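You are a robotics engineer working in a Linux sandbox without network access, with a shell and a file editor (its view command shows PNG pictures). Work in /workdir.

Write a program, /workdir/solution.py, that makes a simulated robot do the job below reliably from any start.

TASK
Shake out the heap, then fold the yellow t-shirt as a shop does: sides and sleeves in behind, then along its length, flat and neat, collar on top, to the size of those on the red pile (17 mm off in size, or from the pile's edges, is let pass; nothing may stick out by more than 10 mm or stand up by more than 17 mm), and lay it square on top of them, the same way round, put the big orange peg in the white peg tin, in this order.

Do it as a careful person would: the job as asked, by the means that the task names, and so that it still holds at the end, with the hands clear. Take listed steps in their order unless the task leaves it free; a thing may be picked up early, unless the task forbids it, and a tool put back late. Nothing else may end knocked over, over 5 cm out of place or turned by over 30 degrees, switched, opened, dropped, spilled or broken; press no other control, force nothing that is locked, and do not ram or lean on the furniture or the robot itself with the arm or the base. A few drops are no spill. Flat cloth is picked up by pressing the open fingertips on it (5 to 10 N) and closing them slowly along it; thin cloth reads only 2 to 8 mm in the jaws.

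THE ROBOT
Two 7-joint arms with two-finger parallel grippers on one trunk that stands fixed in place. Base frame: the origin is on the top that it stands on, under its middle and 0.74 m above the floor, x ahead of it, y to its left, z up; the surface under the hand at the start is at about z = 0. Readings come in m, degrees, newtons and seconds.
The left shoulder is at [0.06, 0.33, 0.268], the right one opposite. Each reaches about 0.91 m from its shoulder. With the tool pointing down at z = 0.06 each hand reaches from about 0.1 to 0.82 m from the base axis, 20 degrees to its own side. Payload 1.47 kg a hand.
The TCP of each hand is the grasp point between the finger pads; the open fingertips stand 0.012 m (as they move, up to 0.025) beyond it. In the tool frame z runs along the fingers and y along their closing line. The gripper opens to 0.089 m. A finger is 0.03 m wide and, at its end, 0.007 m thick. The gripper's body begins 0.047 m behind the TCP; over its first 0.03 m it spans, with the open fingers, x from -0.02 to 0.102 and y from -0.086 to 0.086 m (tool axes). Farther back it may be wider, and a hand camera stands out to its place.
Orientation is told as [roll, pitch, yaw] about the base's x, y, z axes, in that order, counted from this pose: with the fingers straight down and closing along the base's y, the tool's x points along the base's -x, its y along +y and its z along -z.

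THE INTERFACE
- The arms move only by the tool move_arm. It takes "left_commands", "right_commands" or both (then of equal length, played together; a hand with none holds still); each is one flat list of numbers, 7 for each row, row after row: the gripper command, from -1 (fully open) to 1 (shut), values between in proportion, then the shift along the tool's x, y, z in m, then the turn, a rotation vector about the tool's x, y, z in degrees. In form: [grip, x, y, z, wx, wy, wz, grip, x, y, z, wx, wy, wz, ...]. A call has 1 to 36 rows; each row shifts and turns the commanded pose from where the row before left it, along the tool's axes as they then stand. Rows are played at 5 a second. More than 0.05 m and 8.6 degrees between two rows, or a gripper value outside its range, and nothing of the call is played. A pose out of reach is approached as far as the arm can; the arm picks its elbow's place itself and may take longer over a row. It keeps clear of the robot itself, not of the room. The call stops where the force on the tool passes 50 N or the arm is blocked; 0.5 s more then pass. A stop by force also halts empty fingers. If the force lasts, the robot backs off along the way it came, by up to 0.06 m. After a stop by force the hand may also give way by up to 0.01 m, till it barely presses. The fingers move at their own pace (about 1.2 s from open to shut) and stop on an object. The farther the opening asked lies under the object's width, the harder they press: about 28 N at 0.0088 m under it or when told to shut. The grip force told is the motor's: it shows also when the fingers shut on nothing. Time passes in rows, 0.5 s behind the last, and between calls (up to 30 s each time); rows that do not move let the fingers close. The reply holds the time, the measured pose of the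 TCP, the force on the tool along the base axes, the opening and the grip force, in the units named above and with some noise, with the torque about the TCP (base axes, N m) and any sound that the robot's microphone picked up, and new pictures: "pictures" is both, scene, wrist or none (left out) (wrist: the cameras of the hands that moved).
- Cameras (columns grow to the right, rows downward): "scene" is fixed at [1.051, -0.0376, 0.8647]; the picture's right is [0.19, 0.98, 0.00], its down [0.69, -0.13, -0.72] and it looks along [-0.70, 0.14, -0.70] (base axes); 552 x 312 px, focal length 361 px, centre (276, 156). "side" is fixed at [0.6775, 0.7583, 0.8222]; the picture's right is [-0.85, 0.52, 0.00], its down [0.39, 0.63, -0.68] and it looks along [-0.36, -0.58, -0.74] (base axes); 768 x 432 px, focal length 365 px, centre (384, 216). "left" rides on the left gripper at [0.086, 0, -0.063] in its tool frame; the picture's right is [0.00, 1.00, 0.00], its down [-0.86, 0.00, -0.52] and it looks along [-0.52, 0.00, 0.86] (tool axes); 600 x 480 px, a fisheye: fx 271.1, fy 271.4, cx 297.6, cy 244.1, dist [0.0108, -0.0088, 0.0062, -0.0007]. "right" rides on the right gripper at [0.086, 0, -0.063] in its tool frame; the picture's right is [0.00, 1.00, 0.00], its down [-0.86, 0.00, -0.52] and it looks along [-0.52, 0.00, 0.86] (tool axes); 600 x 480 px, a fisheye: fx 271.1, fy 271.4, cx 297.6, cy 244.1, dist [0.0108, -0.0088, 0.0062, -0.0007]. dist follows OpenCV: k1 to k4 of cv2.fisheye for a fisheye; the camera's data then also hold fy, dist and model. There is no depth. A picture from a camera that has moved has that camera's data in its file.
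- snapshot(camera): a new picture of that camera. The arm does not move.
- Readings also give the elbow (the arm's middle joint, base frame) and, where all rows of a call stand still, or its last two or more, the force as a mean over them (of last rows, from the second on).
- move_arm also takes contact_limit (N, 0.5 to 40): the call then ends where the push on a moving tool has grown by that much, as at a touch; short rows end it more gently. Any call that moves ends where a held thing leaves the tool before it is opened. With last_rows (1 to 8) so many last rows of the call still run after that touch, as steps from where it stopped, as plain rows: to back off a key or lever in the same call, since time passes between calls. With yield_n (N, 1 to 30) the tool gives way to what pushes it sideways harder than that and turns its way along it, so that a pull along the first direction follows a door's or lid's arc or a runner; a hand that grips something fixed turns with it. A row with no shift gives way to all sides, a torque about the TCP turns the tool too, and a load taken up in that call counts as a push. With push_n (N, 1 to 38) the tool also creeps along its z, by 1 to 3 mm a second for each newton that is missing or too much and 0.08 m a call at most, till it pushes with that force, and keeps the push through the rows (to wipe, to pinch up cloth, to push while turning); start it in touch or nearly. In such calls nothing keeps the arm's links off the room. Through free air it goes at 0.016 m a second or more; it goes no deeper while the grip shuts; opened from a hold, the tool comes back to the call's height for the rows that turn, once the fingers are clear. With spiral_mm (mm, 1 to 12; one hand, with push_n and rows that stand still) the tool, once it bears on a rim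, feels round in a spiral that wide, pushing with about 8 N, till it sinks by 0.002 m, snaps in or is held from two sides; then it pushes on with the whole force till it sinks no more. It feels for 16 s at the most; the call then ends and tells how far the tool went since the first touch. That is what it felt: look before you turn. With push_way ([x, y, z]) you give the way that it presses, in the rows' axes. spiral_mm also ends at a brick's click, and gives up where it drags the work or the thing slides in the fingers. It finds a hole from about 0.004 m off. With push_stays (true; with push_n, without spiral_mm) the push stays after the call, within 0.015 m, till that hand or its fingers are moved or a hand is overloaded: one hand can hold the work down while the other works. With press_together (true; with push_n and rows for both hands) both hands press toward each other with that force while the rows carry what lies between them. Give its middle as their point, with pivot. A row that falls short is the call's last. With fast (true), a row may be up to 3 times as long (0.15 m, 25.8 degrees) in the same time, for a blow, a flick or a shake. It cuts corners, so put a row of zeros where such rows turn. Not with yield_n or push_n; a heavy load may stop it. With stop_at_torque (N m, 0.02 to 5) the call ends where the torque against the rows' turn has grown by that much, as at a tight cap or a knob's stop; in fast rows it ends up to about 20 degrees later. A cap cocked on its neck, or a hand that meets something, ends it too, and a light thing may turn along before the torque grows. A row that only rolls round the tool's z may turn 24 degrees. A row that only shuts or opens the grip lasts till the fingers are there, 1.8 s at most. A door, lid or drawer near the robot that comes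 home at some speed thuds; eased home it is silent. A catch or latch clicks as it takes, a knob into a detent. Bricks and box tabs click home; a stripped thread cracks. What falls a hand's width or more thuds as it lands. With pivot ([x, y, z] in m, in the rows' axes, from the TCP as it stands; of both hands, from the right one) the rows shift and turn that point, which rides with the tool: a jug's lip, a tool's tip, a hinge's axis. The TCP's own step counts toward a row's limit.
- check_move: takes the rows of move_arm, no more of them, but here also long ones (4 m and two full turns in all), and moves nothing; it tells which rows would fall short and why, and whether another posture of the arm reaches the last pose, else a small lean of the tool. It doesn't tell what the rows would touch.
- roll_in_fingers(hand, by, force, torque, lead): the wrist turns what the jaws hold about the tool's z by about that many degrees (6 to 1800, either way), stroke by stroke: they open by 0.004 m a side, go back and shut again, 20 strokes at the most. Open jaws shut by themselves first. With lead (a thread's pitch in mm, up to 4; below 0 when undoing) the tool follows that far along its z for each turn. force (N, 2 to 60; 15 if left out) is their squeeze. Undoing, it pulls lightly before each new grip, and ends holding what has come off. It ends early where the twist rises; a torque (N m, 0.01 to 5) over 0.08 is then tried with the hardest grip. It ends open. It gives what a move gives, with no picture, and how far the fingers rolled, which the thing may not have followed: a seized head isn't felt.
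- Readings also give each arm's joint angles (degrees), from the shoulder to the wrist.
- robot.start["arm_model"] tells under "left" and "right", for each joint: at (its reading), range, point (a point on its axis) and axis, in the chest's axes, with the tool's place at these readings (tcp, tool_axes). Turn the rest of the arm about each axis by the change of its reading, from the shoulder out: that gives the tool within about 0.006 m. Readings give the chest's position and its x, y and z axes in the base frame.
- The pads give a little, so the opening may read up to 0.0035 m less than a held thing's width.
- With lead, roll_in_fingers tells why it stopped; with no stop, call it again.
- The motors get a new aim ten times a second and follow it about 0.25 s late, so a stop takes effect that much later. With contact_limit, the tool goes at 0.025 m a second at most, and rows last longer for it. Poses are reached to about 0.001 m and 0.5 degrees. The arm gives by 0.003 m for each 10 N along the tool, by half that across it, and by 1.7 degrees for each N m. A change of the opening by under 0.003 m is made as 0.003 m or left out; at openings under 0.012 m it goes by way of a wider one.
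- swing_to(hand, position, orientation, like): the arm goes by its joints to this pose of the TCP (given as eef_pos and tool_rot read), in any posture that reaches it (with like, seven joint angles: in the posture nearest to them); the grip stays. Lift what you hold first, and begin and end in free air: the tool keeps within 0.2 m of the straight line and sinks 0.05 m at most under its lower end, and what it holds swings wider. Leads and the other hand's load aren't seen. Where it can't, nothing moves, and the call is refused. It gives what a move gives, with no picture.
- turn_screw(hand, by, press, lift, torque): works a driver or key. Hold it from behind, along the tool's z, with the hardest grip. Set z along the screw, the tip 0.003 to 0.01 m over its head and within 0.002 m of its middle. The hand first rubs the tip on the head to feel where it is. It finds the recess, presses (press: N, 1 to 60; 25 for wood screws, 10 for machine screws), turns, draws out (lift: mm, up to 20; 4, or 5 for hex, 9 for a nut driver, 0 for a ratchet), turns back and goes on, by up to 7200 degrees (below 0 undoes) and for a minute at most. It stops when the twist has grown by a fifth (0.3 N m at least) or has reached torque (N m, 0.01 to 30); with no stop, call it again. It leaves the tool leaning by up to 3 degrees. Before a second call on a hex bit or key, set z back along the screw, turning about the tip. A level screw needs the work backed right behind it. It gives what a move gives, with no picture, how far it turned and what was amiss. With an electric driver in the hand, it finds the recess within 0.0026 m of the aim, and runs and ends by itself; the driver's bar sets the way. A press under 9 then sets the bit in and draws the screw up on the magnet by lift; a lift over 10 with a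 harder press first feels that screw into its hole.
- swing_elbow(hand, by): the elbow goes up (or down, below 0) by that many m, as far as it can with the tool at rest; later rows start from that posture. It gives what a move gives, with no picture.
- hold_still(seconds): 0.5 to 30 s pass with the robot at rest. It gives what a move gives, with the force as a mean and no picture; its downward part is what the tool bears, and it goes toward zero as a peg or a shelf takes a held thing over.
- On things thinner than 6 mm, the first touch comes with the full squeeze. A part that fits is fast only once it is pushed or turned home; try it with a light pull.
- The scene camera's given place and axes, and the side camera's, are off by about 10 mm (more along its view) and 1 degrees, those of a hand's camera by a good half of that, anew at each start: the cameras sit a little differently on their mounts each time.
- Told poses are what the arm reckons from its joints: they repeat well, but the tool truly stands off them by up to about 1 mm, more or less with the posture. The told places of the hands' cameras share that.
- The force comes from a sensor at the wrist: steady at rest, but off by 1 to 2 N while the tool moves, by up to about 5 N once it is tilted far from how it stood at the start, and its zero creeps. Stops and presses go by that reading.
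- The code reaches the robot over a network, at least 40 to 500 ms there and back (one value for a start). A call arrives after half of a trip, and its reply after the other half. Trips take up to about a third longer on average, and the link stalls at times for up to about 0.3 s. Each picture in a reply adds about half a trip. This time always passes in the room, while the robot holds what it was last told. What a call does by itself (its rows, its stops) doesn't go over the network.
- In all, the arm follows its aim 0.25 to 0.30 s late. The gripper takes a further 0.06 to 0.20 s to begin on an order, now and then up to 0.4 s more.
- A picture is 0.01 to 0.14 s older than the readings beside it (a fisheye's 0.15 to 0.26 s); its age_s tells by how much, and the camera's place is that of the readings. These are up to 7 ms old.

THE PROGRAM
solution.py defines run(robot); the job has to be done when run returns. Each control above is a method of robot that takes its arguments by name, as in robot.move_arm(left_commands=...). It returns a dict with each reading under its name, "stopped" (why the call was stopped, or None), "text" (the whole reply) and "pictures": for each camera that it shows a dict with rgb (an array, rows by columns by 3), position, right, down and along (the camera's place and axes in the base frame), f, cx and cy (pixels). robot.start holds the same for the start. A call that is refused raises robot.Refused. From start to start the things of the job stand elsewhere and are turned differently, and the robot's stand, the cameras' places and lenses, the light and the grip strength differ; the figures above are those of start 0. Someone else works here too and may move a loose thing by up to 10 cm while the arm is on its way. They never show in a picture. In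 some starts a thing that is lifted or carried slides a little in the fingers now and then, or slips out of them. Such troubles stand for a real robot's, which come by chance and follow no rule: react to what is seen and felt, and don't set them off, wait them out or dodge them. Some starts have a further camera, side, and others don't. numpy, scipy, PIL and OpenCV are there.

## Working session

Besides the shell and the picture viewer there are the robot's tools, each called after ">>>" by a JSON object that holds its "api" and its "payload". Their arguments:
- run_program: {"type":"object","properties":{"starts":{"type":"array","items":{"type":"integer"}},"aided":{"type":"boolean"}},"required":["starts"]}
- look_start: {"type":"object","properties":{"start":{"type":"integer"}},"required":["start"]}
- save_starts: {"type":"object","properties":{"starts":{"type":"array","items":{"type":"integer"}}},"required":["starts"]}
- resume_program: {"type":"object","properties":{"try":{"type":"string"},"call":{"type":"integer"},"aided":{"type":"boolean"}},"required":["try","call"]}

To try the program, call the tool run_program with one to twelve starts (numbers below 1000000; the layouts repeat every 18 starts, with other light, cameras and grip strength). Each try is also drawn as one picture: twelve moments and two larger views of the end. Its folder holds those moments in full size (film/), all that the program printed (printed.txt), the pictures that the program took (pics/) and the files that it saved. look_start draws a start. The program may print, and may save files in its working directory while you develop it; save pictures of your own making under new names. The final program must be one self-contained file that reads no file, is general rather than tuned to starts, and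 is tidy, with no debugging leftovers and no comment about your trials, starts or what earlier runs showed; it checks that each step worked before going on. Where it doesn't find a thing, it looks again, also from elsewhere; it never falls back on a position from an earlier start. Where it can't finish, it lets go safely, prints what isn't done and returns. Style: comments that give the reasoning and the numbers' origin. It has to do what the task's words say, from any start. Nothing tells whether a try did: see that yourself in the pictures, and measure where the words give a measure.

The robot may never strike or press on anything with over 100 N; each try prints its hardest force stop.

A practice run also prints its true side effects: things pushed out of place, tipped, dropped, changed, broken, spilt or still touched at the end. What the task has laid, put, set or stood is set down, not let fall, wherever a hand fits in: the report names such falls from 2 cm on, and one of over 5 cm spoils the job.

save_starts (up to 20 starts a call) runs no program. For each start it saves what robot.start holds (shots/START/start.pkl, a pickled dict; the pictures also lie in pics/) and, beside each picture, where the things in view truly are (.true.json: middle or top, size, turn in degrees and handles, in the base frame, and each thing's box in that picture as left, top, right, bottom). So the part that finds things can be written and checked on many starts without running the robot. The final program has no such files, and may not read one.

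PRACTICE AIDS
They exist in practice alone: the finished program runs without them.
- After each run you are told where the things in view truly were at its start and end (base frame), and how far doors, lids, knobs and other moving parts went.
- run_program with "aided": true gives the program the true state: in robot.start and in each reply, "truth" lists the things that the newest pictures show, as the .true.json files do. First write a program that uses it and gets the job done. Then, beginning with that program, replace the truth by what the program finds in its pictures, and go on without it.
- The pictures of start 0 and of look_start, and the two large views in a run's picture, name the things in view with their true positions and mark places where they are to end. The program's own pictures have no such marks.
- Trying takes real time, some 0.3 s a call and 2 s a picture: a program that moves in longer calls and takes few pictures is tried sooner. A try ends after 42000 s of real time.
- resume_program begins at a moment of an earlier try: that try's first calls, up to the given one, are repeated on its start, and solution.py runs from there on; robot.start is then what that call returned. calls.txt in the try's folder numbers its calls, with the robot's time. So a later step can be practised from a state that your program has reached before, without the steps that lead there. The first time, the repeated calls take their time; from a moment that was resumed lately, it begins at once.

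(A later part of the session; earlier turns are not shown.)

```bash
cd /workdir; cat src/p3_job.py
```

```text
# ---------------------------------------------------------------------------------------------------------
# The job.
# ---------------------------------------------------------------------------------------------------------

LEFTWARD = np.array([0.0, 1.0, 0.0])
PAIR = column(SIDES) * LEFTWARD  # from a point midway between the hands to the left one and to the right one
LAYER = 0.0012  # one layer of the cloth, as the jaws read it
# Aims of the outer and the inner fingertip in a pinch: the inner one rides on the layers that lie there.
SIDE_HEIGHTS, COLLAR_HEIGHTS, FOLD_HEIGHTS = (-0.001, 0.0015), (0.0005, 0.003), (0.0005, 0.008)
# The task lets pass 17 mm in size and place, of which 1 mm is left to the cameras, and 10 mm that stick out.
SIZE_LEEWAY, STICKING_LEEWAY = 0.016, 0.010
# Spreading takes three or four rounds, and as many again to turn the shirt over; this allows for both twice.
SPREADING_ROUNDS = 16
# Folding anew takes up to 450 s. A try that begins after this many is the last, so that the peg is put away too.
FOLDING_TRIES, LATE = 4, 900
SWING = 16


class Job:
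    def __init__(self, robot):
        self.arms = Arms(robot)
        self.errors = {hand: np.zeros(7) for hand in BOTH}  # of the cameras
        self.table = None
        self.lane = 0.0  # the y of the free strip of table on which the shirt is worked
        self.roomy_side = self.first_side = 1
        self.last_seen = {}
        self.views = []  # the newest pair of views
        self.touched = self.fetched = self.stacked = False
        self.pile = None  # as last measured
        self.pile_home = None  # where it belongs
        self.peg_line = np.zeros((0, 3))  # points along the peg
        self.last_try = False
        self.flaws = []

    def attempt(self, step, tries):
        """Runs a step till it comes off; returns whether it did."""
        for left in reversed(range(tries)):
            try:
                step()
                return True
            except Setback as setback:
                print(f"{'Trying again' if left else 'Giving up'}, since {setback}.")
                self.let_go()
        return False

    # ----- looking -----

    def look(self, move):
        """Plays a move and takes a picture with each of its hands; two still rows let the pictures catch up."""
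        pictures = move.wait(2).play(pictures="wrist", rows_a_call=30)["pictures"]
        return [View(pictures.get(hand) or self.arms.call("snapshot", camera=hand)["pictures"][hand],
                     self.arms.opening(hand), self.errors[hand]) for hand in move.hands]

    def survey(self):
        """Turns both cameras round above the table, to calibrate them and to see where things are."""
        # Yaw, lean toward the camera's side, and place of the left hand; the right one mirrors it.
        tour = ((140, 10, (0.36, 0.28, 0.275)), (90, 20, (0.36, 0.29, 0.275)), (0, 20, (0.33, 0.28, 0.275)),
                (-80, 10, (0.36, 0.28, 0.215)), (45, 15, (0.41, 0.20, 0.18)))
        views = []
        for yaw, lean, place in tour:
            places, yaws = np.array(place) * [[1, 1, 1], [1, -1, 1]], SIDES * yaw
            if not views:
                for k in (1, 0):
                    self.arms.swing(BOTH[k], places[k], yaws[k], lean * heading(yaws[k]))
            views.append(self.look(self.arms.move(*BOTH).to(places, yaws, lean * heading(yaws), OPEN)))
        self.take_stock(views)

    def take_stock(self, pairs):
        views = []
        for hand, own in zip(BOTH, zip(*pairs)):
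            self.errors[hand] = camera_errors(own, [0.38, 0.22 * SIDE[hand]])
            views += [View(view.picture, view.opening, self.errors[hand]) for view in own]
        self.table = Table(views)
        grid = Grid([0.4, 0.0], np.array([0.4, 0.9]), 0.002)
        for name, colour, z in (("shirt", yellow, 0.02), ("pile", red, PILE_TOP)):
            for outline in self.table.patches(views, grid, z, colour, 0.008, share=0.6)[:1]:
                self.last_seen[name] = outline.centre
        peg, tin = find_peg(views, grid, self.table), find_tin(views, grid, self.table)
        others = [o.points for o in self.table.patches(views, grid, 0.02, neither_shirt_nor_table, 0.002, 0.7, -0.01)]
        if peg is not None:
            self.last_seen["peg"] = peg[0]
            self.peg_line = peg[0] + column(np.linspace(-0.5, 0.5, 15)) * PEG_LENGTH * peg[1]
            others.append(peg[0] + 0.02 * PAIR)
        if tin is not None:
            self.last_seen["tin"] = tin
            others.append(tin + TIN_RADIUS * PAIR)
        # The shirt and a finger beside its sleeve need 0.26 m to either side. Both hands reach best in the
        # middle, so the lane keeps near it.
        taken = np.concatenate(others + [self.table.corners])
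        taken = taken[(taken[:, 0] > 0.1)][:, 1]
        lanes = np.linspace(-0.165, 0.165, 67)
        room = np.abs(taken - lanes[:, None]).min(axis=1)
        self.lane = lanes[np.argmax(np.minimum(room, 0.26) - 0.1 * np.abs(lanes))]
        self.roomy_side = -1 if min(taken - self.lane, key=abs) > 0 else 1

    def part(self):
        """Takes hands that are close together, or crossed, straight back toward their own sides."""
        move = self.arms.move(*BOTH)
        apart = move.tip[0, 1] - move.tip[1, 1]
        if apart < 0.15:
            move.by((0.2 - apart) / 2 * PAIR + UP * 0.03, lean=0 * UP).play()

    def alone(self, hand, room=0.33):
        """A move for one hand, after the other has gone out of the way."""
        self.part()
        other = BOTH[hand == "left"]
        side = SIDE[other]
        aside = np.array([0.36, side * max(side * self.lane + room, 0.3), 0.26])
        move = self.arms.move(other)
        if np.linalg.norm(move.tip - aside) > 0.03:
            move.to(aside, 90 * side, 0 * UP, OPEN).play()
        return self.arms.move(hand)

    def views_of(self, spot):
        """Two views from above a spot: by both hands over the lane, else one after the other by the nearer hand."""
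        spot = np.array([np.clip(spot[0], 0.24, self.table.far_edge - 0.17), spot[1], 0.26])
        if abs(spot[1] - self.lane) < 0.13 and not self.holding():
            self.part()
            self.views = self.look(self.arms.move(*BOTH).to(spot + 0.11 * PAIR, 90 * SIDES, 0 * UP, OPEN))
        else:
            hand = (self.holding() or [BOTH[int(spot[1] < self.lane)]])[0]
            gap = None if self.holding() else OPEN
            outward = SIDE[hand] * LEFTWARD
            move = self.alone(hand)
            # The camera looks 31 degrees inward from the fingers, so this lean has it look nearly straight down.
            self.views = (self.look(move.to(spot - 0.02 * outward, 90 * SIDE[hand], 22 * outward, gap))
                          + self.look(move.to(spot - 0.09 * outward + [0.03, 0, -0.04], lean=30 * outward)))
        for hand in BOTH:
            self.arms.raise_elbow(hand)
        return self.views

    def search(self, name, find):
        """Finds a thing where it was last seen, or else anywhere on the table, and measures it from right above.

        `find` takes the views and a map round their spot, and gives the thing's place and its measures, or None.
        """
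        sweep = [np.array([x, self.lane + y, 0.0]) for y in (0.0, -0.25, -0.45, 0.25, 0.45) for x in (0.3, 0.5)]
        for spot in [self.last_seen.get(name, sweep[0])] + sweep:
            for _ in range(3):
                found = find(self.views_of(spot), Grid(spot, np.array([0.36, 0.42]), 0.0015))
                if found is None:
                    break
                self.last_seen[name] = found[0]
                if np.linalg.norm(flat(found[0] - spot)) < 0.13:
                    return found[1]
                spot = found[0]
        raise Setback(f"the {name} is not in sight")

    def find_patch(self, name, colour, z, beyond):
        def find(views, grid):
            found = self.table.patches(views, grid, z, colour, 0.008, beyond=beyond)
            return (found[0].centre, found[0]) if found else None
        return self.search(name, find)

    def find_shirt(self, z=0.004):
        return self.find_patch("shirt", yellow, z, -0.004)

    # ----- handling -----

    def yaw_for(self, hand, place, closing, liked):
        """A yaw at which the fingers close about along `closing`, with the camera short of the table's far edge."""
        exact = wrap(azimuth(closing) + 90, 180) + np.array([-180, 0, 180])
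        yaws = within_turn(hand, place, exact)
        too_far = (place[0] + 0.12 * heading(yaws)[:, 0] > self.table.far_edge) & (abs(place[1] - self.lane) > 0.24)
        return yaws[np.argmin(np.abs(yaws - exact) + 0.1 * np.abs(yaws - liked) + 100 * too_far)]

    def take(self, move, edges, inward, liked, layers=1, rows_a_call=ROWS_A_CALL, **options):
        """Pinches the edges and lifts them a little; a hand with fewer than `layers` tries once more, farther in."""
        edges, inward = np.broadcast_arrays(np.atleast_2d(edges), inward)
        # Cloth on the table is pinched farther in where the outer finger would come down on the pile or the peg.
        for _ in range(5):
            finger = edges - 0.02 * inward
            room = np.minimum(self.pile.beyond(finger), cKDTree(self.peg_line).query(finger)[0])
            edges = edges + 0.01 * inward * column((room < 0.02) & (edges[:, 2] < PILE_TOP / 2))
        inward, leans = map(np.array, zip(*map(stance, move.hands, edges, inward)))
        if np.linalg.norm(edges[0] - edges[-1]) < 0.2:
            # Side by side the hands have to lean alike, or their wrists would meet.
            most = np.linalg.norm(leans, axis=1).argmax()
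            inward[:], leans[:] = inward[most], leans[most]
        yaws = [self.yaw_for(*one) for one in zip(move.hands, edges, inward, np.resize(liked, len(edges)))]
        move.pinch(edges, inward, yaws, leans, **options).by(UP * 0.006).play(rows_a_call=rows_a_call)
        for k, hand in enumerate(move.hands):
            if self.arms.opening(hand) < (layers - 0.2) * LAYER:
                again = self.arms.move(hand).to(gap=0.03)
                again.pinch(edges[k] + 0.006 * inward[k], inward[k], yaws[k], leans[k], **options)
                again.by(UP * 0.006).play(rows_a_call=rows_a_call)
        move.restart()
        return move.check_hold()

    def holding(self):
        gap = self.arms.gap
        return [hand for hand in BOTH if gap[hand] < 0.02 and self.arms.opening(hand) > 1.3 * gap[hand] + 0.001]

    def let_go(self):
        """Sets down what is held, opens and lifts the hands; whatever part of that fails, the rest is still done."""
        with contextlib.suppress(Setback):
            if self.holding():
                move = self.arms.move(*self.holding())
                if move.tip[:, 2].max() > 0.03:
                    move.to(np.maximum(move.tip, [-1, -1, 0.09]))
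                    move.by(flat(np.array([0.42, self.lane, 0]) - move.tip.mean(axis=0)))
                    move.to(flat(move.tip) + UP * 0.07, lean=0 * UP).play(rows_a_call=5)
                    move.to(flat(move.tip) + UP * 0.003).play(rows_a_call=1, contact_limit=4)
        with contextlib.suppress(Setback):
            move = self.arms.move(*BOTH)
            move.by(UP * 0.006, gap=[max(self.arms.gap[hand], 0.035) for hand in BOTH]).wait(2).play()
        for hands in (BOTH, BOTH[:1], BOTH[1:]):
            with contextlib.suppress(Setback):
                move = self.arms.move(*hands)
                if move.tip[:, 2].min() < 0.14:
                    move.to(np.maximum(move.tip, [-1, -1, 0.15])).play()

    def insist(self, good, flaw):
        """A flaw in the work has it begun anew; on the last try the work goes on, and the flaw is told at the end."""
        if not good and not self.last_try:
            raise Setback(flaw)
        if not good:
            self.flaws.append(flaw)

    # ----- shaking out -----

    def pull_taut(self, move, x, z, most):
        """Lifts what both hands hold and parts them till it pulls; returns half of the span that just holds it."""
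        half = np.linalg.norm(move.tip[0] - move.tip[1]) / 2
        middle = np.array([x, self.lane, z])
        if half < most - 0.012:
            move.to(middle + (half - 0.003) * PAIR).play()
            move.to(middle + most * PAIR, step=0.005).play(contact_limit=2)
            # The stop comes a quarter of a second late, which is 6 mm for each hand.
            half = np.linalg.norm(move.check_hold().tip[0] - move.tip[1]) / 2 - 0.006
        move.to(middle + half * PAIR)
        return half

    def shake(self, corner, inward):
        """Lifts the shirt by a corner, shakes it and lays it across the lane; returns the side of its lowest part."""
        # Beyond y = -0.25 the left arm would have to pass over the right one's foot.
        hand = BOTH[int(corner[1] < -0.25)]
        outward = SIDE[hand] * LEFTWARD
        move = self.take(self.alone(hand, room=0.52), corner, inward, 0, rows_a_call=7, inside=0.035, above=0.15)
        self.touched = True
        middle = self.last_seen["shirt"] = np.array([0.41, self.lane + 0.015 * self.roomy_side, 0])
        move.by([-0.03, 0, 0.24]).to(middle + 0.08 * outward + UP * 0.53, 0, 0 * UP).play(rows_a_call=5)
        jerk = 0.04 * outward + UP * 0.07
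        for _ in range(2):
            move.by(-jerk, step=0.09).wait().by(jerk, step=0.09).wait().play(fast=True)
        move.check_hold().to(middle + 0.2 * outward + UP * 0.52).wait(2)
        for back, aside, z in ((0, 0.17, 0.42), (0.01, -0.05, 0.195), (0.02, -0.21, 0.012)):
            move.to(middle + aside * outward + [-back, 0, z])
        move.release(-outward).play(rows_a_call=8)
        return SIDE[hand]

    def lay_by_ends(self, *ends):
        """Stretches the shirt between two corners and drags it onto the table, so the rest trails behind them."""
        corners, inward = map(np.array, zip(*sorted(ends, key=lambda end: -end[0][1])))
        if corners[0, 1] - corners[1, 1] < 0.15:
            raise Setback("the shirt's ends lie too close together")
        move = self.take(self.arms.move(*BOTH), corners, inward, 0, inside=0.03)
        self.last_seen["shirt"] = np.array([0.4, self.lane, 0])
        move.by(UP * 0.03).to(flat(move.tip) + UP * 0.15, 0, 0 * UP)
        half = self.pull_taut(move, 0.48, 0.34, 0.23)
        far = min(0.64, self.table.far_edge + 0.01)
        # The lowest edge hangs 0.31 m down. It has to land while it travels, or it rolls under.
        for x, z in ((far, 0.335), (far - 0.07, 0.28), (0.33, 0.07), (0.27, 0.025)):
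            move.to(np.array([x, self.lane, z]) + half * PAIR)
        move.wait().release(PAIR).play()

    def lay_by_hem(self, outline, corners, inward):
        """Hangs the shirt by its hem, so that the collar falls open, and lays it down with the collar nearest."""
        edges = outline.nearest(corners - 0.021 * column(SIDES) * unit(corners[0] - corners[1]))
        move = self.take(self.arms.move(*BOTH), edges, inward, 90 * SIDES, inside=0.026)
< truncated lines 273-402 >
...e up."""
        u, v = strip.measures(outline.points)
        # The hands pinch between the collar's points and the side folds, deep enough to hold the shoulders' flaps.
        across = 0.075 * SIDES
        edges = strip.place(across, np.array([np.min(v[np.abs(u - a) < 0.008]) for a in across]))
        move = self.take(self.arms.move(*BOTH), edges, strip.down, 90 * SIDES, layers=1.8, inside=0.033,
                         heights=COLLAR_HEIGHTS)
        # The bend round the sleeves and the bit that stands in the jaws take up 25 mm of the length.
        u, v = strip.measures(move.tip)
        move.fold_over(strip.place(u, 2 * length + 0.025 - v) + UP * 0.016, 15)
        self.last_seen["shirt"] = strip.place(0, 1.5 * length)
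        move.release(strip.down, 0.035).play()
        return Packet(self.find_shirt(0.012), -strip.down)

    # ----- stacking -----

    def find_pile(self, covered=False):
        """With the shirt lying square on it, the pile is measured by that, its collar being away from the robot."""
        if covered:
            # The sunlit floor is yellowish too, and at this height it shows up to 2 cm inside the table's edge.
            outline = self.find_patch("pile", yellow, PILE_TOP + 0.012, -0.02)
            return Packet(outline, unit(self.pile_home.down + heading(180)))
        self.pile = Packet(self.find_patch("pile", red, PILE_TOP - 0.005, 0.01), rim=PILE_RIM)
        return self.pile

    def push(self, pile, lengthwise, along, aside=0.0, turn=0.0):
        """Pushes the pile like a cart, low down and with the two open fingers against one of its sides.

        They stand 0.096 m apart, which steers it while it goes no more than 14 degrees askew, on bends of 0.3 m.
        Returns where it should then lie.
        """
        way, other, half = ((pile.pose.down, pile.pose.across, pile.length / 2) if lengthwise else
                            (pile.pose.across, pile.pose.down, pile.width / 2))
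        way, along = way * np.sign(along), abs(along)
        aside = np.clip(aside, -along / 4, along / 4) * np.sign(np.cross(way, other)[2])
        turn = np.clip(turn, -np.degrees(along / 0.3), np.degrees(along / 0.3))
        # Leaning keeps the fingers off the shirts above the lowest one.
        centre, back, low = pile.pose.origin, half + 0.005, UP * (0.008 - tip_rise(OPEN))
        ready = centre - way * (back + 0.032)
        arm = azimuth(ready - SHOULDER["left"])
        yaw = arm + wrap(azimuth(-way) - arm)
        move = self.alone("left")
        move.to(ready + UP * 0.17, yaw, 15 * way, OPEN).play()
        self.arms.raise_elbow("left")
        move.restart()
        move.to(ready + UP * 0.085).play()
        if move.to(ready + low).play(contact_limit=6)["stopped"]:
            move.by(UP * 0.1).play()
            return centre
        rows = int(np.ceil(along / 0.02))
        move.to(centre - way * back + low, step=0.016)
        for k in np.arange(1, rows + 1) / rows:
            course = heading(azimuth(way) + turn * (k - 0.5 / rows))
            centre = centre + (course * along + np.cross(UP, course) * aside) / rows
            ahead = heading(azimuth(way) + turn * k)
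            move.to(centre - ahead * back + low, yaw + turn * k, 15 * ahead)
        move.wait().by(-ahead * 0.02).by(UP * 0.12).play()
        return centre

    def move_pile(self, pile, goal, tolerance, covered=False):
        """Pushes the pile to a place and a direction, with a new look after each push; returns it as it then lies.

        Lengthwise pushes are made at the outer end of the way, and only where the arm's foot leaves room behind.
        """
        for _ in range(6):
            pose = pile.pose
            u, v = Frame(pose.origin, pose.down + goal.down).measures(goal.origin)
            room = np.linalg.norm(flat(pose.place(0, -0.15 * np.sign(v)) - SHOULDER["left"])) > 0.18
            if abs(v) > tolerance and room and (abs(u) < tolerance or goal.origin[1] < pose.origin[1] - 0.1):
                self.last_seen["pile"] = self.push(pile, True, v)
            elif abs(u) > tolerance:
                self.last_seen["pile"] = self.push(pile, False, u, v, wrap(azimuth(goal.down) - azimuth(pose.down)))
            else:
                break
            pile = self.find_pile(covered)
        return pile

    def carry(self, packet, floor, pile):
        """Hangs the packet, which lies at height `floor`, by its fold and lays it on the pile, collar first."""
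        # Each hand pinches a finger's width in from an end of the fold, where it is eight layers thick. With much
        # fewer in the jaws, the flap of that side would fall open.
        u, v = packet.frame.measures(packet.outline.points)
        end = u[v > packet.length - 0.03]
        middle = (end.max() + end.min()) / 2
        across = middle - SIDES * (np.ptp(end) / 2 - FINGER_WIDTH)
        fold = np.array([np.max(v[np.abs(u - a) < 0.008]) for a in across])
        # On the pile the outer finger has to pass over the edge, where on the table it skims.
        move = self.take(self.arms.move(*BOTH), packet.frame.place(across, fold) + UP * floor, -packet.frame.down,
                         90 * SIDES, layers=4.4, inside=0.028, heights=(0.002, 0.006) if floor else FOLD_HEIGHTS)
        u, v = packet.frame.measures(move.tip)
        hang, start = column(packet.length - (fold - v)), flat(move.tip)
        for back, z in ((0.03, floor + 0.06), (0.13, floor + hang - 0.02), (0.14, PILE_TOP + hang + 0.04)):
            move.to(start - packet.frame.down * back + UP * z, lean=0 * UP)
        collar = pile.frame.place(u - middle, 0 * u + (pile.length - packet.length) / 2 + 0.001) + UP * PILE_TOP
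        # The side that was folded first rolls out 4 mm farther than the other as it hangs.
        collar += 0.002 * self.first_side * pile.frame.across
        down = pile.frame.down
        yaws = move.yaw + wrap(azimuth(down) - azimuth(packet.frame.down))
        # The collar touches down 2 cm too far out and is drawn back by that much, so that it cannot roll under.
        move.to(collar - down * 0.025 + UP * (hang + 0.04), yaws).wait(2).play()
        self.last_seen["shirt"] = pile.pose.origin
        move.check_hold().to(collar - down * 0.02 + UP * hang)
        move.to(collar + down * (hang - 0.07) + UP * 0.05, lean=down * 7.5, step=0.03)
        move.to(collar + down * hang + UP * 0.014, lean=down * 15, step=0.02)
        move.wait().release(down, 0.035).play()
        return Packet(self.find_shirt(PILE_TOP + 0.012), down)

    def square_up(self, packet, pile):
        """Pushes the shirt in from both sides, just above the pile, where it hangs over most.

        The cloth springs back by half, so the fingers go as far inside the pile's edge as it lay outside.
        """
        outward = -column(SIDES) * pile.frame.across
        u, v = pile.frame.measures(packet.outline.points)
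        widest = [np.argmax(-side * u) for side in SIDES]
        depth = np.clip(np.abs(u[widest]) - pile.width / 2, 0.003, 0.011)
        flush = (pile.frame.place(0, np.clip(v[widest], 0.05, pile.length - 0.05))
                 + outward * (pile.width + FINGER_WIDTH) / 2 + UP * (PILE_TOP + 0.002))
        self.part()
        move = self.arms.move(*BOTH).to(flush + 0.035 * outward + UP * 0.15, azimuth(outward), 0 * UP, 0.035)
        move.by(UP * -0.15).to(flush - column(depth) * outward, step=0.009).wait()
        move.by(0.02 * outward).by(UP * 0.1).play()
        return Packet(self.find_shirt(PILE_TOP + 0.012), pile.frame.down)

    def flaw_of(self, packet, pile):
        """What is amiss with the shirt on the pile, by the newest views. Red would show if the pile had slid."""
        reds = self.table.patches(self.views, Grid(pile.pose.origin, 0.25, 0.0015), PILE_TOP, red, 0.0005)
        shown = [packet.beyond(part.points).max() for part in reds]
        if packet.size_miss(pile) > SIZE_LEEWAY:
            return "the shirt is not the size of those on the pile"
        if packet.sticks_out > STICKING_LEEWAY:
            return "a part of the shirt sticks out"
        if max([packet.edge_miss(pile)] + shown) > SIZE_LEEWAY:
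            return "the shirt does not lie square on the pile"
        return None

    def stack(self, packet):
        """Lays the packet on the pile, which is first fetched to where both hands reach it."""
        pile = self.find_pile()
        self.pile_home, self.fetched = self.pile_home or pile.pose, True
        beside = Frame([min(0.36, self.table.far_edge - 0.25), packet.pose.origin[1] + 0.225], heading(180))
        pile = self.move_pile(pile, beside, 0.025)
        packet = self.carry(Packet(self.find_shirt(0.012), packet.frame.down), 0, pile)
        packet = self.mend(packet, pile)
        flaw = self.flaw_of(packet, pile)
        self.insist(not flaw, flaw)
        self.stacked = True

    def mend(self, packet, pile):
        """Lays the shirt anew if it is off the pile's middle, and squares it up while it hangs well over."""
        if 0.015 < np.linalg.norm(packet.pose.origin - pile.pose.origin) < 0.04:
            packet = self.carry(packet, PILE_TOP, pile)
        for least in (0.006, 0.009):
            over = np.abs(pile.frame.measures(packet.outline.points)[0]).max() - pile.width / 2
            if (over > least or packet.sticks_out > least + 0.001) and over < 0.028:
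                packet = self.square_up(packet, pile)
        return packet

    def clear_pile(self):
        """If the shirt lies on the pile or close by it, picks it up and lays it at the far side of the lane."""
        for aside in (0.0, 0.04, -0.04, 0.0):
            outline = self.find_shirt(PILE_TOP / 2)
            if self.pile.beyond(outline.points).min() > 0.06:
                return
            # Its height is not known, so the fingers feel for it, and shut while they press.
            spot = outline.centre + aside * heading(0)
            move = self.alone("left", 0.45)
            move.to(spot + UP * 0.16, 45, 0 * UP, 0.04).to(spot + UP * 0.09).play()
            move.to(spot).play(contact_limit=6)
            move.to(gap=0).play()
            move.wait().by(UP * 0.1).play(rows_a_call=2)
            if self.holding():
                self.last_seen["shirt"] = np.array([0.45, self.lane - 0.08, 0])
                move.by(UP * 0.2).to([0.42, self.lane - 0.05, 0.5]).wait(2).to([0.47, self.lane - 0.15, 0.04])
                move.release(-LEFTWARD).play(rows_a_call=5)
        raise Setback("the shirt does not come off the pile")

    def return_pile(self):
        """Pushes the pile back to where it stood, if it has been fetched."""
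        if self.fetched:
            if not self.stacked:
                self.clear_pile()
            pile = self.move_pile(self.find_pile(self.stacked), self.pile_home, 0.02, self.stacked)
            if np.linalg.norm(pile.pose.origin - self.pile_home.origin) > 0.04:
                raise Setback("the pile is not back in its place")
            self.fetched = False

    def fold_and_stack(self):
        self.return_pile()
        pile = self.find_pile()
        shirt, outline = self.free_sleeves(*self.spread())
        # The side folds roll out by 9 mm each while the shirt is doubled and carried.
        strip, outline = self.fold_sides(shirt, outline, pile.width - 0.018)
        packet = self.fold_length(strip, outline, pile.length)
        # Hanging by its fold on the way to the pile evens out small flaws.
        self.insist(packet.size_miss(pile) < 0.025 and packet.sticks_out < 0.02, "the shirt is not folded neatly")
        self.stack(packet)

    # ----- the peg -----

    def find_peg(self):
        def find(views, grid):
            peg = find_peg(views, grid, self.table)
            return peg and (peg[0], peg)
        return self.search("peg", find)

    def find_tin(self):
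        def find(views, grid):
            tin = find_tin(views, grid, self.table)
            return None if tin is None else (tin, tin)
        return self.search("tin", find)

    def take_peg(self, hand):
        """Takes the peg across its middle, after a last look from close by, and lifts it just over the tin's height."""
        peg, axis = self.find_peg()
        move = self.alone(hand)
        yaw = self.yaw_for(hand, peg, np.cross(axis, UP), 45 * SIDE[hand])
        found = find_peg(self.look(move.to(peg + UP * 0.11, yaw, 0 * UP, 0.04)), Grid(peg, 0.2, 0.001), self.table)
        if found is None:
            raise Setback("the peg is no longer there")
        peg, axis = found
        yaw = self.yaw_for(hand, peg, np.cross(axis, UP), yaw)
        move.to(peg + UP * 0.11, yaw).to(peg + UP * 0.07).play()
        if move.to(peg + UP * 0.003).play(contact_limit=4)["stopped"] and move.tip[0, 2] > 0.008:
            raise Setback("a finger came down on something")
        move.to(gap=0.008).wait().by(UP * (TIN_HEIGHT + 0.022)).play()
        if not self.holding():
            raise Setback("the peg is not in the hand")
        return move

    def put_peg_away(self):
        tin = self.find_tin()
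        if holds_peg(self.views, tin):
            return
        hand = BOTH[int(tin[1] < 0)]
        outward, over = SIDE[hand] * LEFTWARD, UP * (TIN_HEIGHT + 0.025)
        move = self.take_peg(hand)
        # The peg has 7 mm to spare at each end; if one meets the rim, it sits off centre in the fingers.
        for offset in (0, 0.008, -0.008, 0.016, -0.016):
            views = self.look(move.to(tin - 0.085 * outward + over, 90 * SIDE[hand], 25 * outward))
            tin = find_tin(views, Grid(tin, 0.2, 0.001), self.table)
            tin = self.find_tin() if tin is None else tin
            move.restart()
            move.to(tin + offset * outward + over, lean=0 * UP).by(UP * -0.012).play()
            move.to(tin + offset * outward + UP * 0.004).play(contact_limit=4)
            if move.check_hold().tip[0, 2] < 0.02:
                break
            move.to(flat(move.tip) + over).play()
        else:
            raise Setback("the peg does not go into the tin")
        move.to(gap=0.026).wait().by(UP * 0.15).play()
        self.last_seen["tin"] = tin
        tin = self.find_tin()
        if not holds_peg(self.views, tin):
            raise Setback("the peg is not in the tin")


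def run(robot):
    job = Job(robot)
    if not job.attempt(job.survey, 3):
        print("Not done: the whole job.")
        return
    for left in reversed(range(FOLDING_TRIES)):
        job.last_try = not left or job.arms.reading["clock"] > LATE
        if job.attempt(job.fold_and_stack, 1) or job.last_try:
            break
    steps = (("folding the shirt onto the pile", job.stacked),
             ("pushing the pile back to its place", job.attempt(job.return_pile, 3)),
             ("putting the peg in its tin", job.attempt(job.put_peg_away, 4)))
    job.let_go()
    for step, done in steps:
        if not done:
            print(f"Not done: {step}.")
    for flaw in job.flaws:
        print(f"Not as asked: {flaw}.")
```

```bash
cd /workdir; cat exp/e028.py; cat src/dev.py
```

```text
def say(*a): print(*a, file=sys.stderr); print('SAY', *a)
def after(name, hook):
    f = getattr(Job, name)
    def w(j, *a, **k):
        r = f(j, *a, **k); hook(j, r, *a); return r
    setattr(Job, name, w)
def top(): return _TRUTH.get('Y', {}).get('top_z')
def size(p): return '%.0fx%.0f out %.0f' % (p.width * 1e3, p.length * 1e3, p.sticks_out * 1e3)
after('fold_side', lambda j, r, *a: say('side top', top()))
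after('fold_length', lambda j, p, *a: say('folded', size(p), 'top', top()))
def report(j, tag, p, pile): say(tag, size(p), 'edge %.0f' % (p.edge_miss(pile) * 1e3), 'top', top(), j.flaw_of(p, pile) or '')
_lg = Job.let_go
def lg(j):
    e = sys.exc_info()[1]
    if e: say('SETBACK', traceback.extract_tb(e.__traceback__)[1].name, str(e)[:90]); traceback.print_exc(file=sys.stdout)
    _lg(j)
Job.let_go = lg
def pat(j, packet, pile, height, spots, gap):
    j.part()
    move = j.arms.move(*BOTH); down = packet.frame.down
    yaws = azimuth(-down) + 90 * SIDES; low = PILE_TOP + height - tip_rise(gap)
    for i, (u, v) in enumerate(spots):
        at = packet.frame.place(u - 0.055 * SIDES, np.array([v, v]))
        if not i: move.to(at + UP * 0.14, yaws, 0 * UP, gap).play()
        move.to(at + UP * (PILE_TOP + 0.05)).to(at + UP * (low + 0.01)).to(at + UP * low).wait().play()
        print('PATF', j.arms.reading['left_ft_force'][2], j.arms.reading['right_ft_force'][2])
        move.to(at + UP * (PILE_TOP + 0.05))
    move.by(UP * 0.05).play()
    return Packet(j.find_shirt(PILE_TOP + 0.012), pile.frame.down)
_mend = Job.mend
def mend(j, p, pile):
    report(j, 'laid', p, pile)
    p = pat(j, p, pile, 0.016, [(-0.02, 0.09), (0.02, 0.09), (0.035, 0.11), (-0.035, 0.11)], 0.035); report(j, 'pat1', p, pile)
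    p = _mend(j, p, pile); report(j, 'mended', p, pile)
    p = pat(j, p, pile, 0.010, [(0.0, 0.08), (0.045, 0.08), (0.02, 0.12), (-0.02, 0.12), (-0.045, 0.10)], 0.025); report(j, 'pat2', p, pile)
    return p
Job.mend = mend
def main(robot):
    j = Job(robot); j.survey(); j.last_try = True
    j.attempt(j.fold_and_stack, 1)
    j.attempt(j.return_pile, 3); say('home top', top()); j.let_go()


# ===== development only =====
import sys, os, re, time, contextlib, traceback, pickle
np.set_printoptions(precision=3, suppress=True, linewidth=220)
_m = re.search(r'start(\d+)', os.getcwd()); START = int(_m.group(1)) if _m else -1
SCENE = set()
_call = Arms.call; _N = [0]; _TRUTH = {}; _K = [0]
def call(self, control, **k):
    t = time.time(); c = self.reading.get('clock', 0); _N[0] += 1
    names = [f.name for f in traceback.extract_stack() if f.name not in ('call', 'play', 'look', '<module>', 'run', 'main', 'w')]; who = names[-2:]
    if k.get('pictures') == 'none' and set(names) & SCENE: k['pictures'] = 'both'
    L = _call(self, control, **k); R = self.reading
    print('#%d %s %s t=%.1f (+%.1f) real %.0f' % (_N[0], control[:5], '/'.join(who), R['clock'], R['clock'] - c, time.time() - t), L['stopped'] or '')
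    for h in BOTH:
        if h + '_commands' in k or k.get('hand') == h:
            p = self.pose(h); print('     ', h[0], p[:3], 'yaw %.0f lean' % p[3], p[4:6].round(), 'F', R[h + '_ft_force'], 'o', R[h + '_opening'], 'q', np.round(R[h + '_joint angles']).astype(int).tolist())
    for l in L['text'].split('\n'):
        if not re.match(r'(clock|left_|right_|chest|(left|right) joints allow)', l) and l.strip(): print('      >', l[:300])
    T = L.get('truth', []) if k.get('pictures', 'none') != 'none' else []
    if isinstance(T, dict): T = T.get('things', T)
    for t in T:
        if t['name'] == 'yellow t-shirt': print('      Y corners', t['corners'], 'own', t['own_corners'], 'neck', t['neck'], 'top', t['top_z'], 'open', t['lies_open']); _TRUTH['Y'] = t
        if t['name'] == 'folded red t-shirt': print('      R', t['centre'], t['yaw']); _TRUTH['R'] = t
    return L
Arms.call = call
def keep(tag, views, grid, z, outline=None):
    _K[0] += 1
    pickle.dump(dict(tag=tag, n=_N[0], z=z, views=[(dict(v.picture, rgb=cv2.imencode('.jpg', v.rgb, [1, 96])[1]), v.opening, v.at, v.axes) for v in views],
                     centre=grid.corner - grid.cell * np.array(grid.shape) / 2, outline=None if outline is None else outline.points), open('k%02d_%s.pkl' % (_K[0], tag), 'wb'))
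_patches = Table.patches
def patches(self, views, grid, z, colour, *a, **k):
    r = _patches(self, views, grid, z, colour, *a, **k)
    if len(views) <= 4:
        who = [f.name for f in traceback.extract_stack() if f.name in dir(Job) and f.name not in ('search', 'find_patch', 'find_shirt')]
        keep(who[-1] if who else 'x', views, grid, z, r[0] if r else None); print('   KEEP', _K[0], who[-1:], r and (r[0].centre[:2], round(r[0].area, 4)))
    return r
Table.patches = patches
_pk = Packet.__init__
def pk(self, *a, **k):
    _pk(self, *a, **k); print('   PACKET', self.pose.origin[:2], 'collar az %.1f  %.3f x %.3f out %.3f' % (azimuth(-self.frame.down), self.width, self.length, self.sticks_out))
Packet.__init__ = pk
_ts = Job.take_stock
def ts(self, pairs):
    _ts(self, pairs); print('   STOCK lane %.3f xe %.3f' % (self.lane, self.table.far_edge), self.last_seen); pickle.dump((self.table.corners, self.errors, self.lane), open('stock.pkl', 'wb'))
Job.take_stock = ts
main = run
def run(robot):
    t0 = time.time()
    with open('log.txt', 'w', buffering=1) as f, contextlib.redirect_stdout(f):
        try: main(robot)
        except Exception: traceback.print_exc(file=f); print(traceback.format_exc()[-200:], file=sys.stderr)
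    print('real', int(time.time() - t0), 'calls', _N[0])
```

```bash
cd /workdir; sed -n 266,406p src/p3_job.py
```

```text
            move.to(np.array([x, self.lane, z]) + half * PAIR)
        move.wait().release(PAIR).play()

    def lay_by_hem(self, outline, corners, inward):
        """Hangs the shirt by its hem, so that the collar falls open, and lays it down with the collar nearest."""
        edges = outline.nearest(corners - 0.021 * column(SIDES) * unit(corners[0] - corners[1]))
        move = self.take(self.arms.move(*BOTH), edges, inward, 90 * SIDES, inside=0.026)
        hang = SHIRT_LENGTH - 0.02
        collar = min(0.625, self.table.far_edge - 0.012) - SHIRT_LENGTH
        self.last_seen["shirt"] = np.array([collar + 0.2, self.lane, 0])
        half = np.linalg.norm(edges[0] - edges[1]) / 2
        move.to(np.array([0.40, self.lane, 0.19]) + half * PAIR, 90 * SIDES, 0 * UP)
        half = self.pull_taut(move, 0.28, hang + 0.04, HEM_WIDTH / 2 - 0.005)
        # Touching down 3 cm too near has the whole shirt dragged by that much, which draws it smooth.
        move.to(np.array([collar - 0.035, self.lane, hang + 0.04]) + half * PAIR).wait(2)
        for x, z in ((collar - 0.025, hang), (collar + hang - 0.075, 0.04)):
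            move.to(np.array([x, self.lane, z]) + half * PAIR)
        move.to(np.array([collar + hang, self.lane, 0.006]) + half * PAIR, step=0.03)
        move.wait().release(heading(0)).play()

    def spread(self):
        """Shakes the shirt out till it lies flat on its front, collar nearest; returns its frame and outline.

        Hung by any corner, its lowest point is a sleeve's tip or a corner of the hem. Two such points are
        stretched out, which brings the other sleeve to light; laid by both sleeves it shows its hem.
        """
        # The heap is taken from its far right, where the post behind it is out of the way.
        way, last, lowest, lays = -110 if self.touched else -72, None, 1, 0
        for _ in range(SPREADING_ROUNDS):
            try:
                outline = self.find_shirt()
                hem = last in ("ends", "hem") and find_hem(outline)
                shirt = last == "hem" and hem and find_flat_shirt(outline, hem)
                if shirt and abs(azimuth(shirt.down)) < 20:
                    if not shows_front(self.views, shirt):
                        return shirt, outline
                    # Shaken by the hem's left corner, its right sleeve comes to lie at the left, which turns it over.
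                    way, last = 45, None
                if last == "ends" and hem:
                    last = "hem"
                    self.lay_by_hem(outline, *hem)
                elif last == "ends" and lays < 4:
                    lays += 1
                    sleeve = likeliest_sleeve(outline)
                    self.lay_by_ends(sleeve, outline.corner_opposite(sleeve[0]))
                elif (last == "hem" and lays < 4) or (last == "shake" and np.ptp(outline.points[:, 1]) > 0.41):
                    ways = (100, -100) if last == "hem" else (75 * lowest, -90 * lowest)
                    last, lays = "ends", lays + 1
                    self.lay_by_ends(*(outline.farthest_corner(heading(angle)) for angle in ways))
                else:
                    # Shorter than 0.41 m after a shake, it was held in folds; its lowest part is a better hold.
                    hold = (likeliest_sleeve(outline) if last == "ends" else
                            outline.farthest_corner(heading(90 * lowest if last == "shake" else way)))
                    lowest = self.shake(*hold)
                    way, last, lays = -110, "shake", 0
            except Setback as setback:
                print(f"Shaking again, since {setback}.")
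                self.let_go()
                way, last = way - 25, None
        raise Setback("the shirt would not lie flat")

    def find_flat(self):
        outline = self.find_shirt()
        hem = find_hem(outline)
        shirt = hem and find_flat_shirt(outline, hem)
        if not shirt:
            raise Setback("the shirt no longer lies flat")
        return shirt, outline

    def sleeve(self, shirt, outline, side):
        u, v = shirt.measures(outline.points)
        return outline.points[np.argmax(np.where((v > 0.09) & (v < 0.17), side * u - 0.2 * v, -1))]

    def seam(self, shirt, outline, side, at):
        u, v = shirt.measures(outline.points)
        return shirt.place(side * np.max(side * u[np.abs(v - at) < 0.008]), at)

    def free_sleeves(self, shirt, outline):
        """Hung by its hem, the shirt comes down on its sleeves' tips, which are then tucked under by up to 5 cm.

        It is dragged twice as far to one side and back, and the sleeve that trails rolls out from under itself.
        """
        for side in (self.roomy_side, -self.roomy_side):
            # Pulled by a sleeve, the shirt creeps toward its collar; pulling a little the other way offsets that.
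            outward = side * LEFTWARD
            way = (outward + heading(0) / 4) * 0.10
            move = self.take(self.alone(BOTH[side < 0]), self.sleeve(shirt, outline, side), -outward, 0,
                             heights=SIDE_HEIGHTS)
            move.by(way + UP * 0.004, step=0.02).release(outward).play()
            self.last_seen["shirt"] = outline.centre + 0.8 * way
            shirt, outline = self.find_flat()
        return shirt, outline

    # ----- folding -----

    def fold_side(self, shirt, outline, side, line):
        """Folds one side and its sleeve onto the back, so that the fold's outer edge comes to lie at u = line."""
        u, v = shirt.measures(outline.points)
        at = np.max(v[np.abs(side * u - 0.12) < 0.01]) - 0.045
        # The hand of that side takes the sleeve; the other one reaches past it to the side seam.
        sleeve = self.sleeve(shirt, outline, side)
        edges = np.array([sleeve, self.seam(shirt, outline, side, at)])[::side]
        ready = edges + UP * 0.14
        ready[int(side > 0), 1] = self.lane - side * 0.08
        move = self.take(self.arms.move(*BOTH).to(ready, 0, 0 * UP, 0.04), edges, -side * shirt.across, 0,
                         heights=SIDE_HEIGHTS)
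        # A flat sleeve slopes by 26 degrees. One that is swung toward the hem has a pleat, which swinging back opens.
        arm = sleeve - shirt.place(*SHOULDERS[-1] * (side, 1))
        swing = side * np.clip(angle_between(arm, side * shirt.across) - 26, 0, SWING)
        move.by(column([1, 0][::side]) * (heading(azimuth(arm) + swing) * np.linalg.norm(arm) - arm), rows=2)
        # The line runs 4 mm inward down to the hem, to keep that end hidden under the collar's. The bend takes up
        # 8 mm more cloth than a sharp crease would. The second sleeve is set down on top of the first.
        u, v = shirt.measures(move.tip)
        lines = line - side * 0.015 * (v - 0.11)
        heights = column([0.012 if side == self.first_side else 0.02, 0.012][::side])
        move.fold_over(shirt.place(2 * lines + side * 0.008 - u, v) + UP * heights, 30,
                       azimuth(shirt.down) - move.yaw)
        move.release(-side * shirt.across).play()
        outline = self.find_shirt(0.006)
        u, v = shirt.measures(outline.points)
        edge = np.median(u[(side * u > 0) & (v > 0.06) & (v < 0.2)])
        self.insist(abs(edge - line) < 0.015 and np.max(side * (u - edge)) < 0.018, "a side is not folded in cleanly")
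        return outline, edge

    def fold_sides(self, shirt, outline, width):
        """The flatter, and so longer, sleeve goes in first: a rumple under the second one would raise a hump."""
        u, _ = shirt.measures(outline.points)
        first = self.first_side = 1 if u.max() > -u.min() else -1
        outline, edge = self.fold_side(shirt, outline, first, first * width / 2)
        outline, _ = self.fold_side(shirt, outline, -first, edge - first * width)
        u, v = shirt.measures(outline.points)
        body = (v > 0.06) & (v < 0.34)
        slope, middle = np.mean([np.polyfit(v[part], u[part], 1) for part in (body & (u > 0), body & (u < 0))], axis=0)
        return Frame(shirt.place(middle, v.min()), shirt.down + slope * shirt.across), outline

    def fold_length(self, strip, outline, length):
        """Folds the collar end over onto the hem end, which turns the collar's face up."""
        u, v = strip.measures(outline.points)
        # The hands pinch between the collar's points and the side folds, deep enough to hold the shoulders' flaps.
        across = 0.075 * SIDES
        edges = strip.place(across, np.array([np.min(v[np.abs(u - a) < 0.008]) for a in across]))
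```

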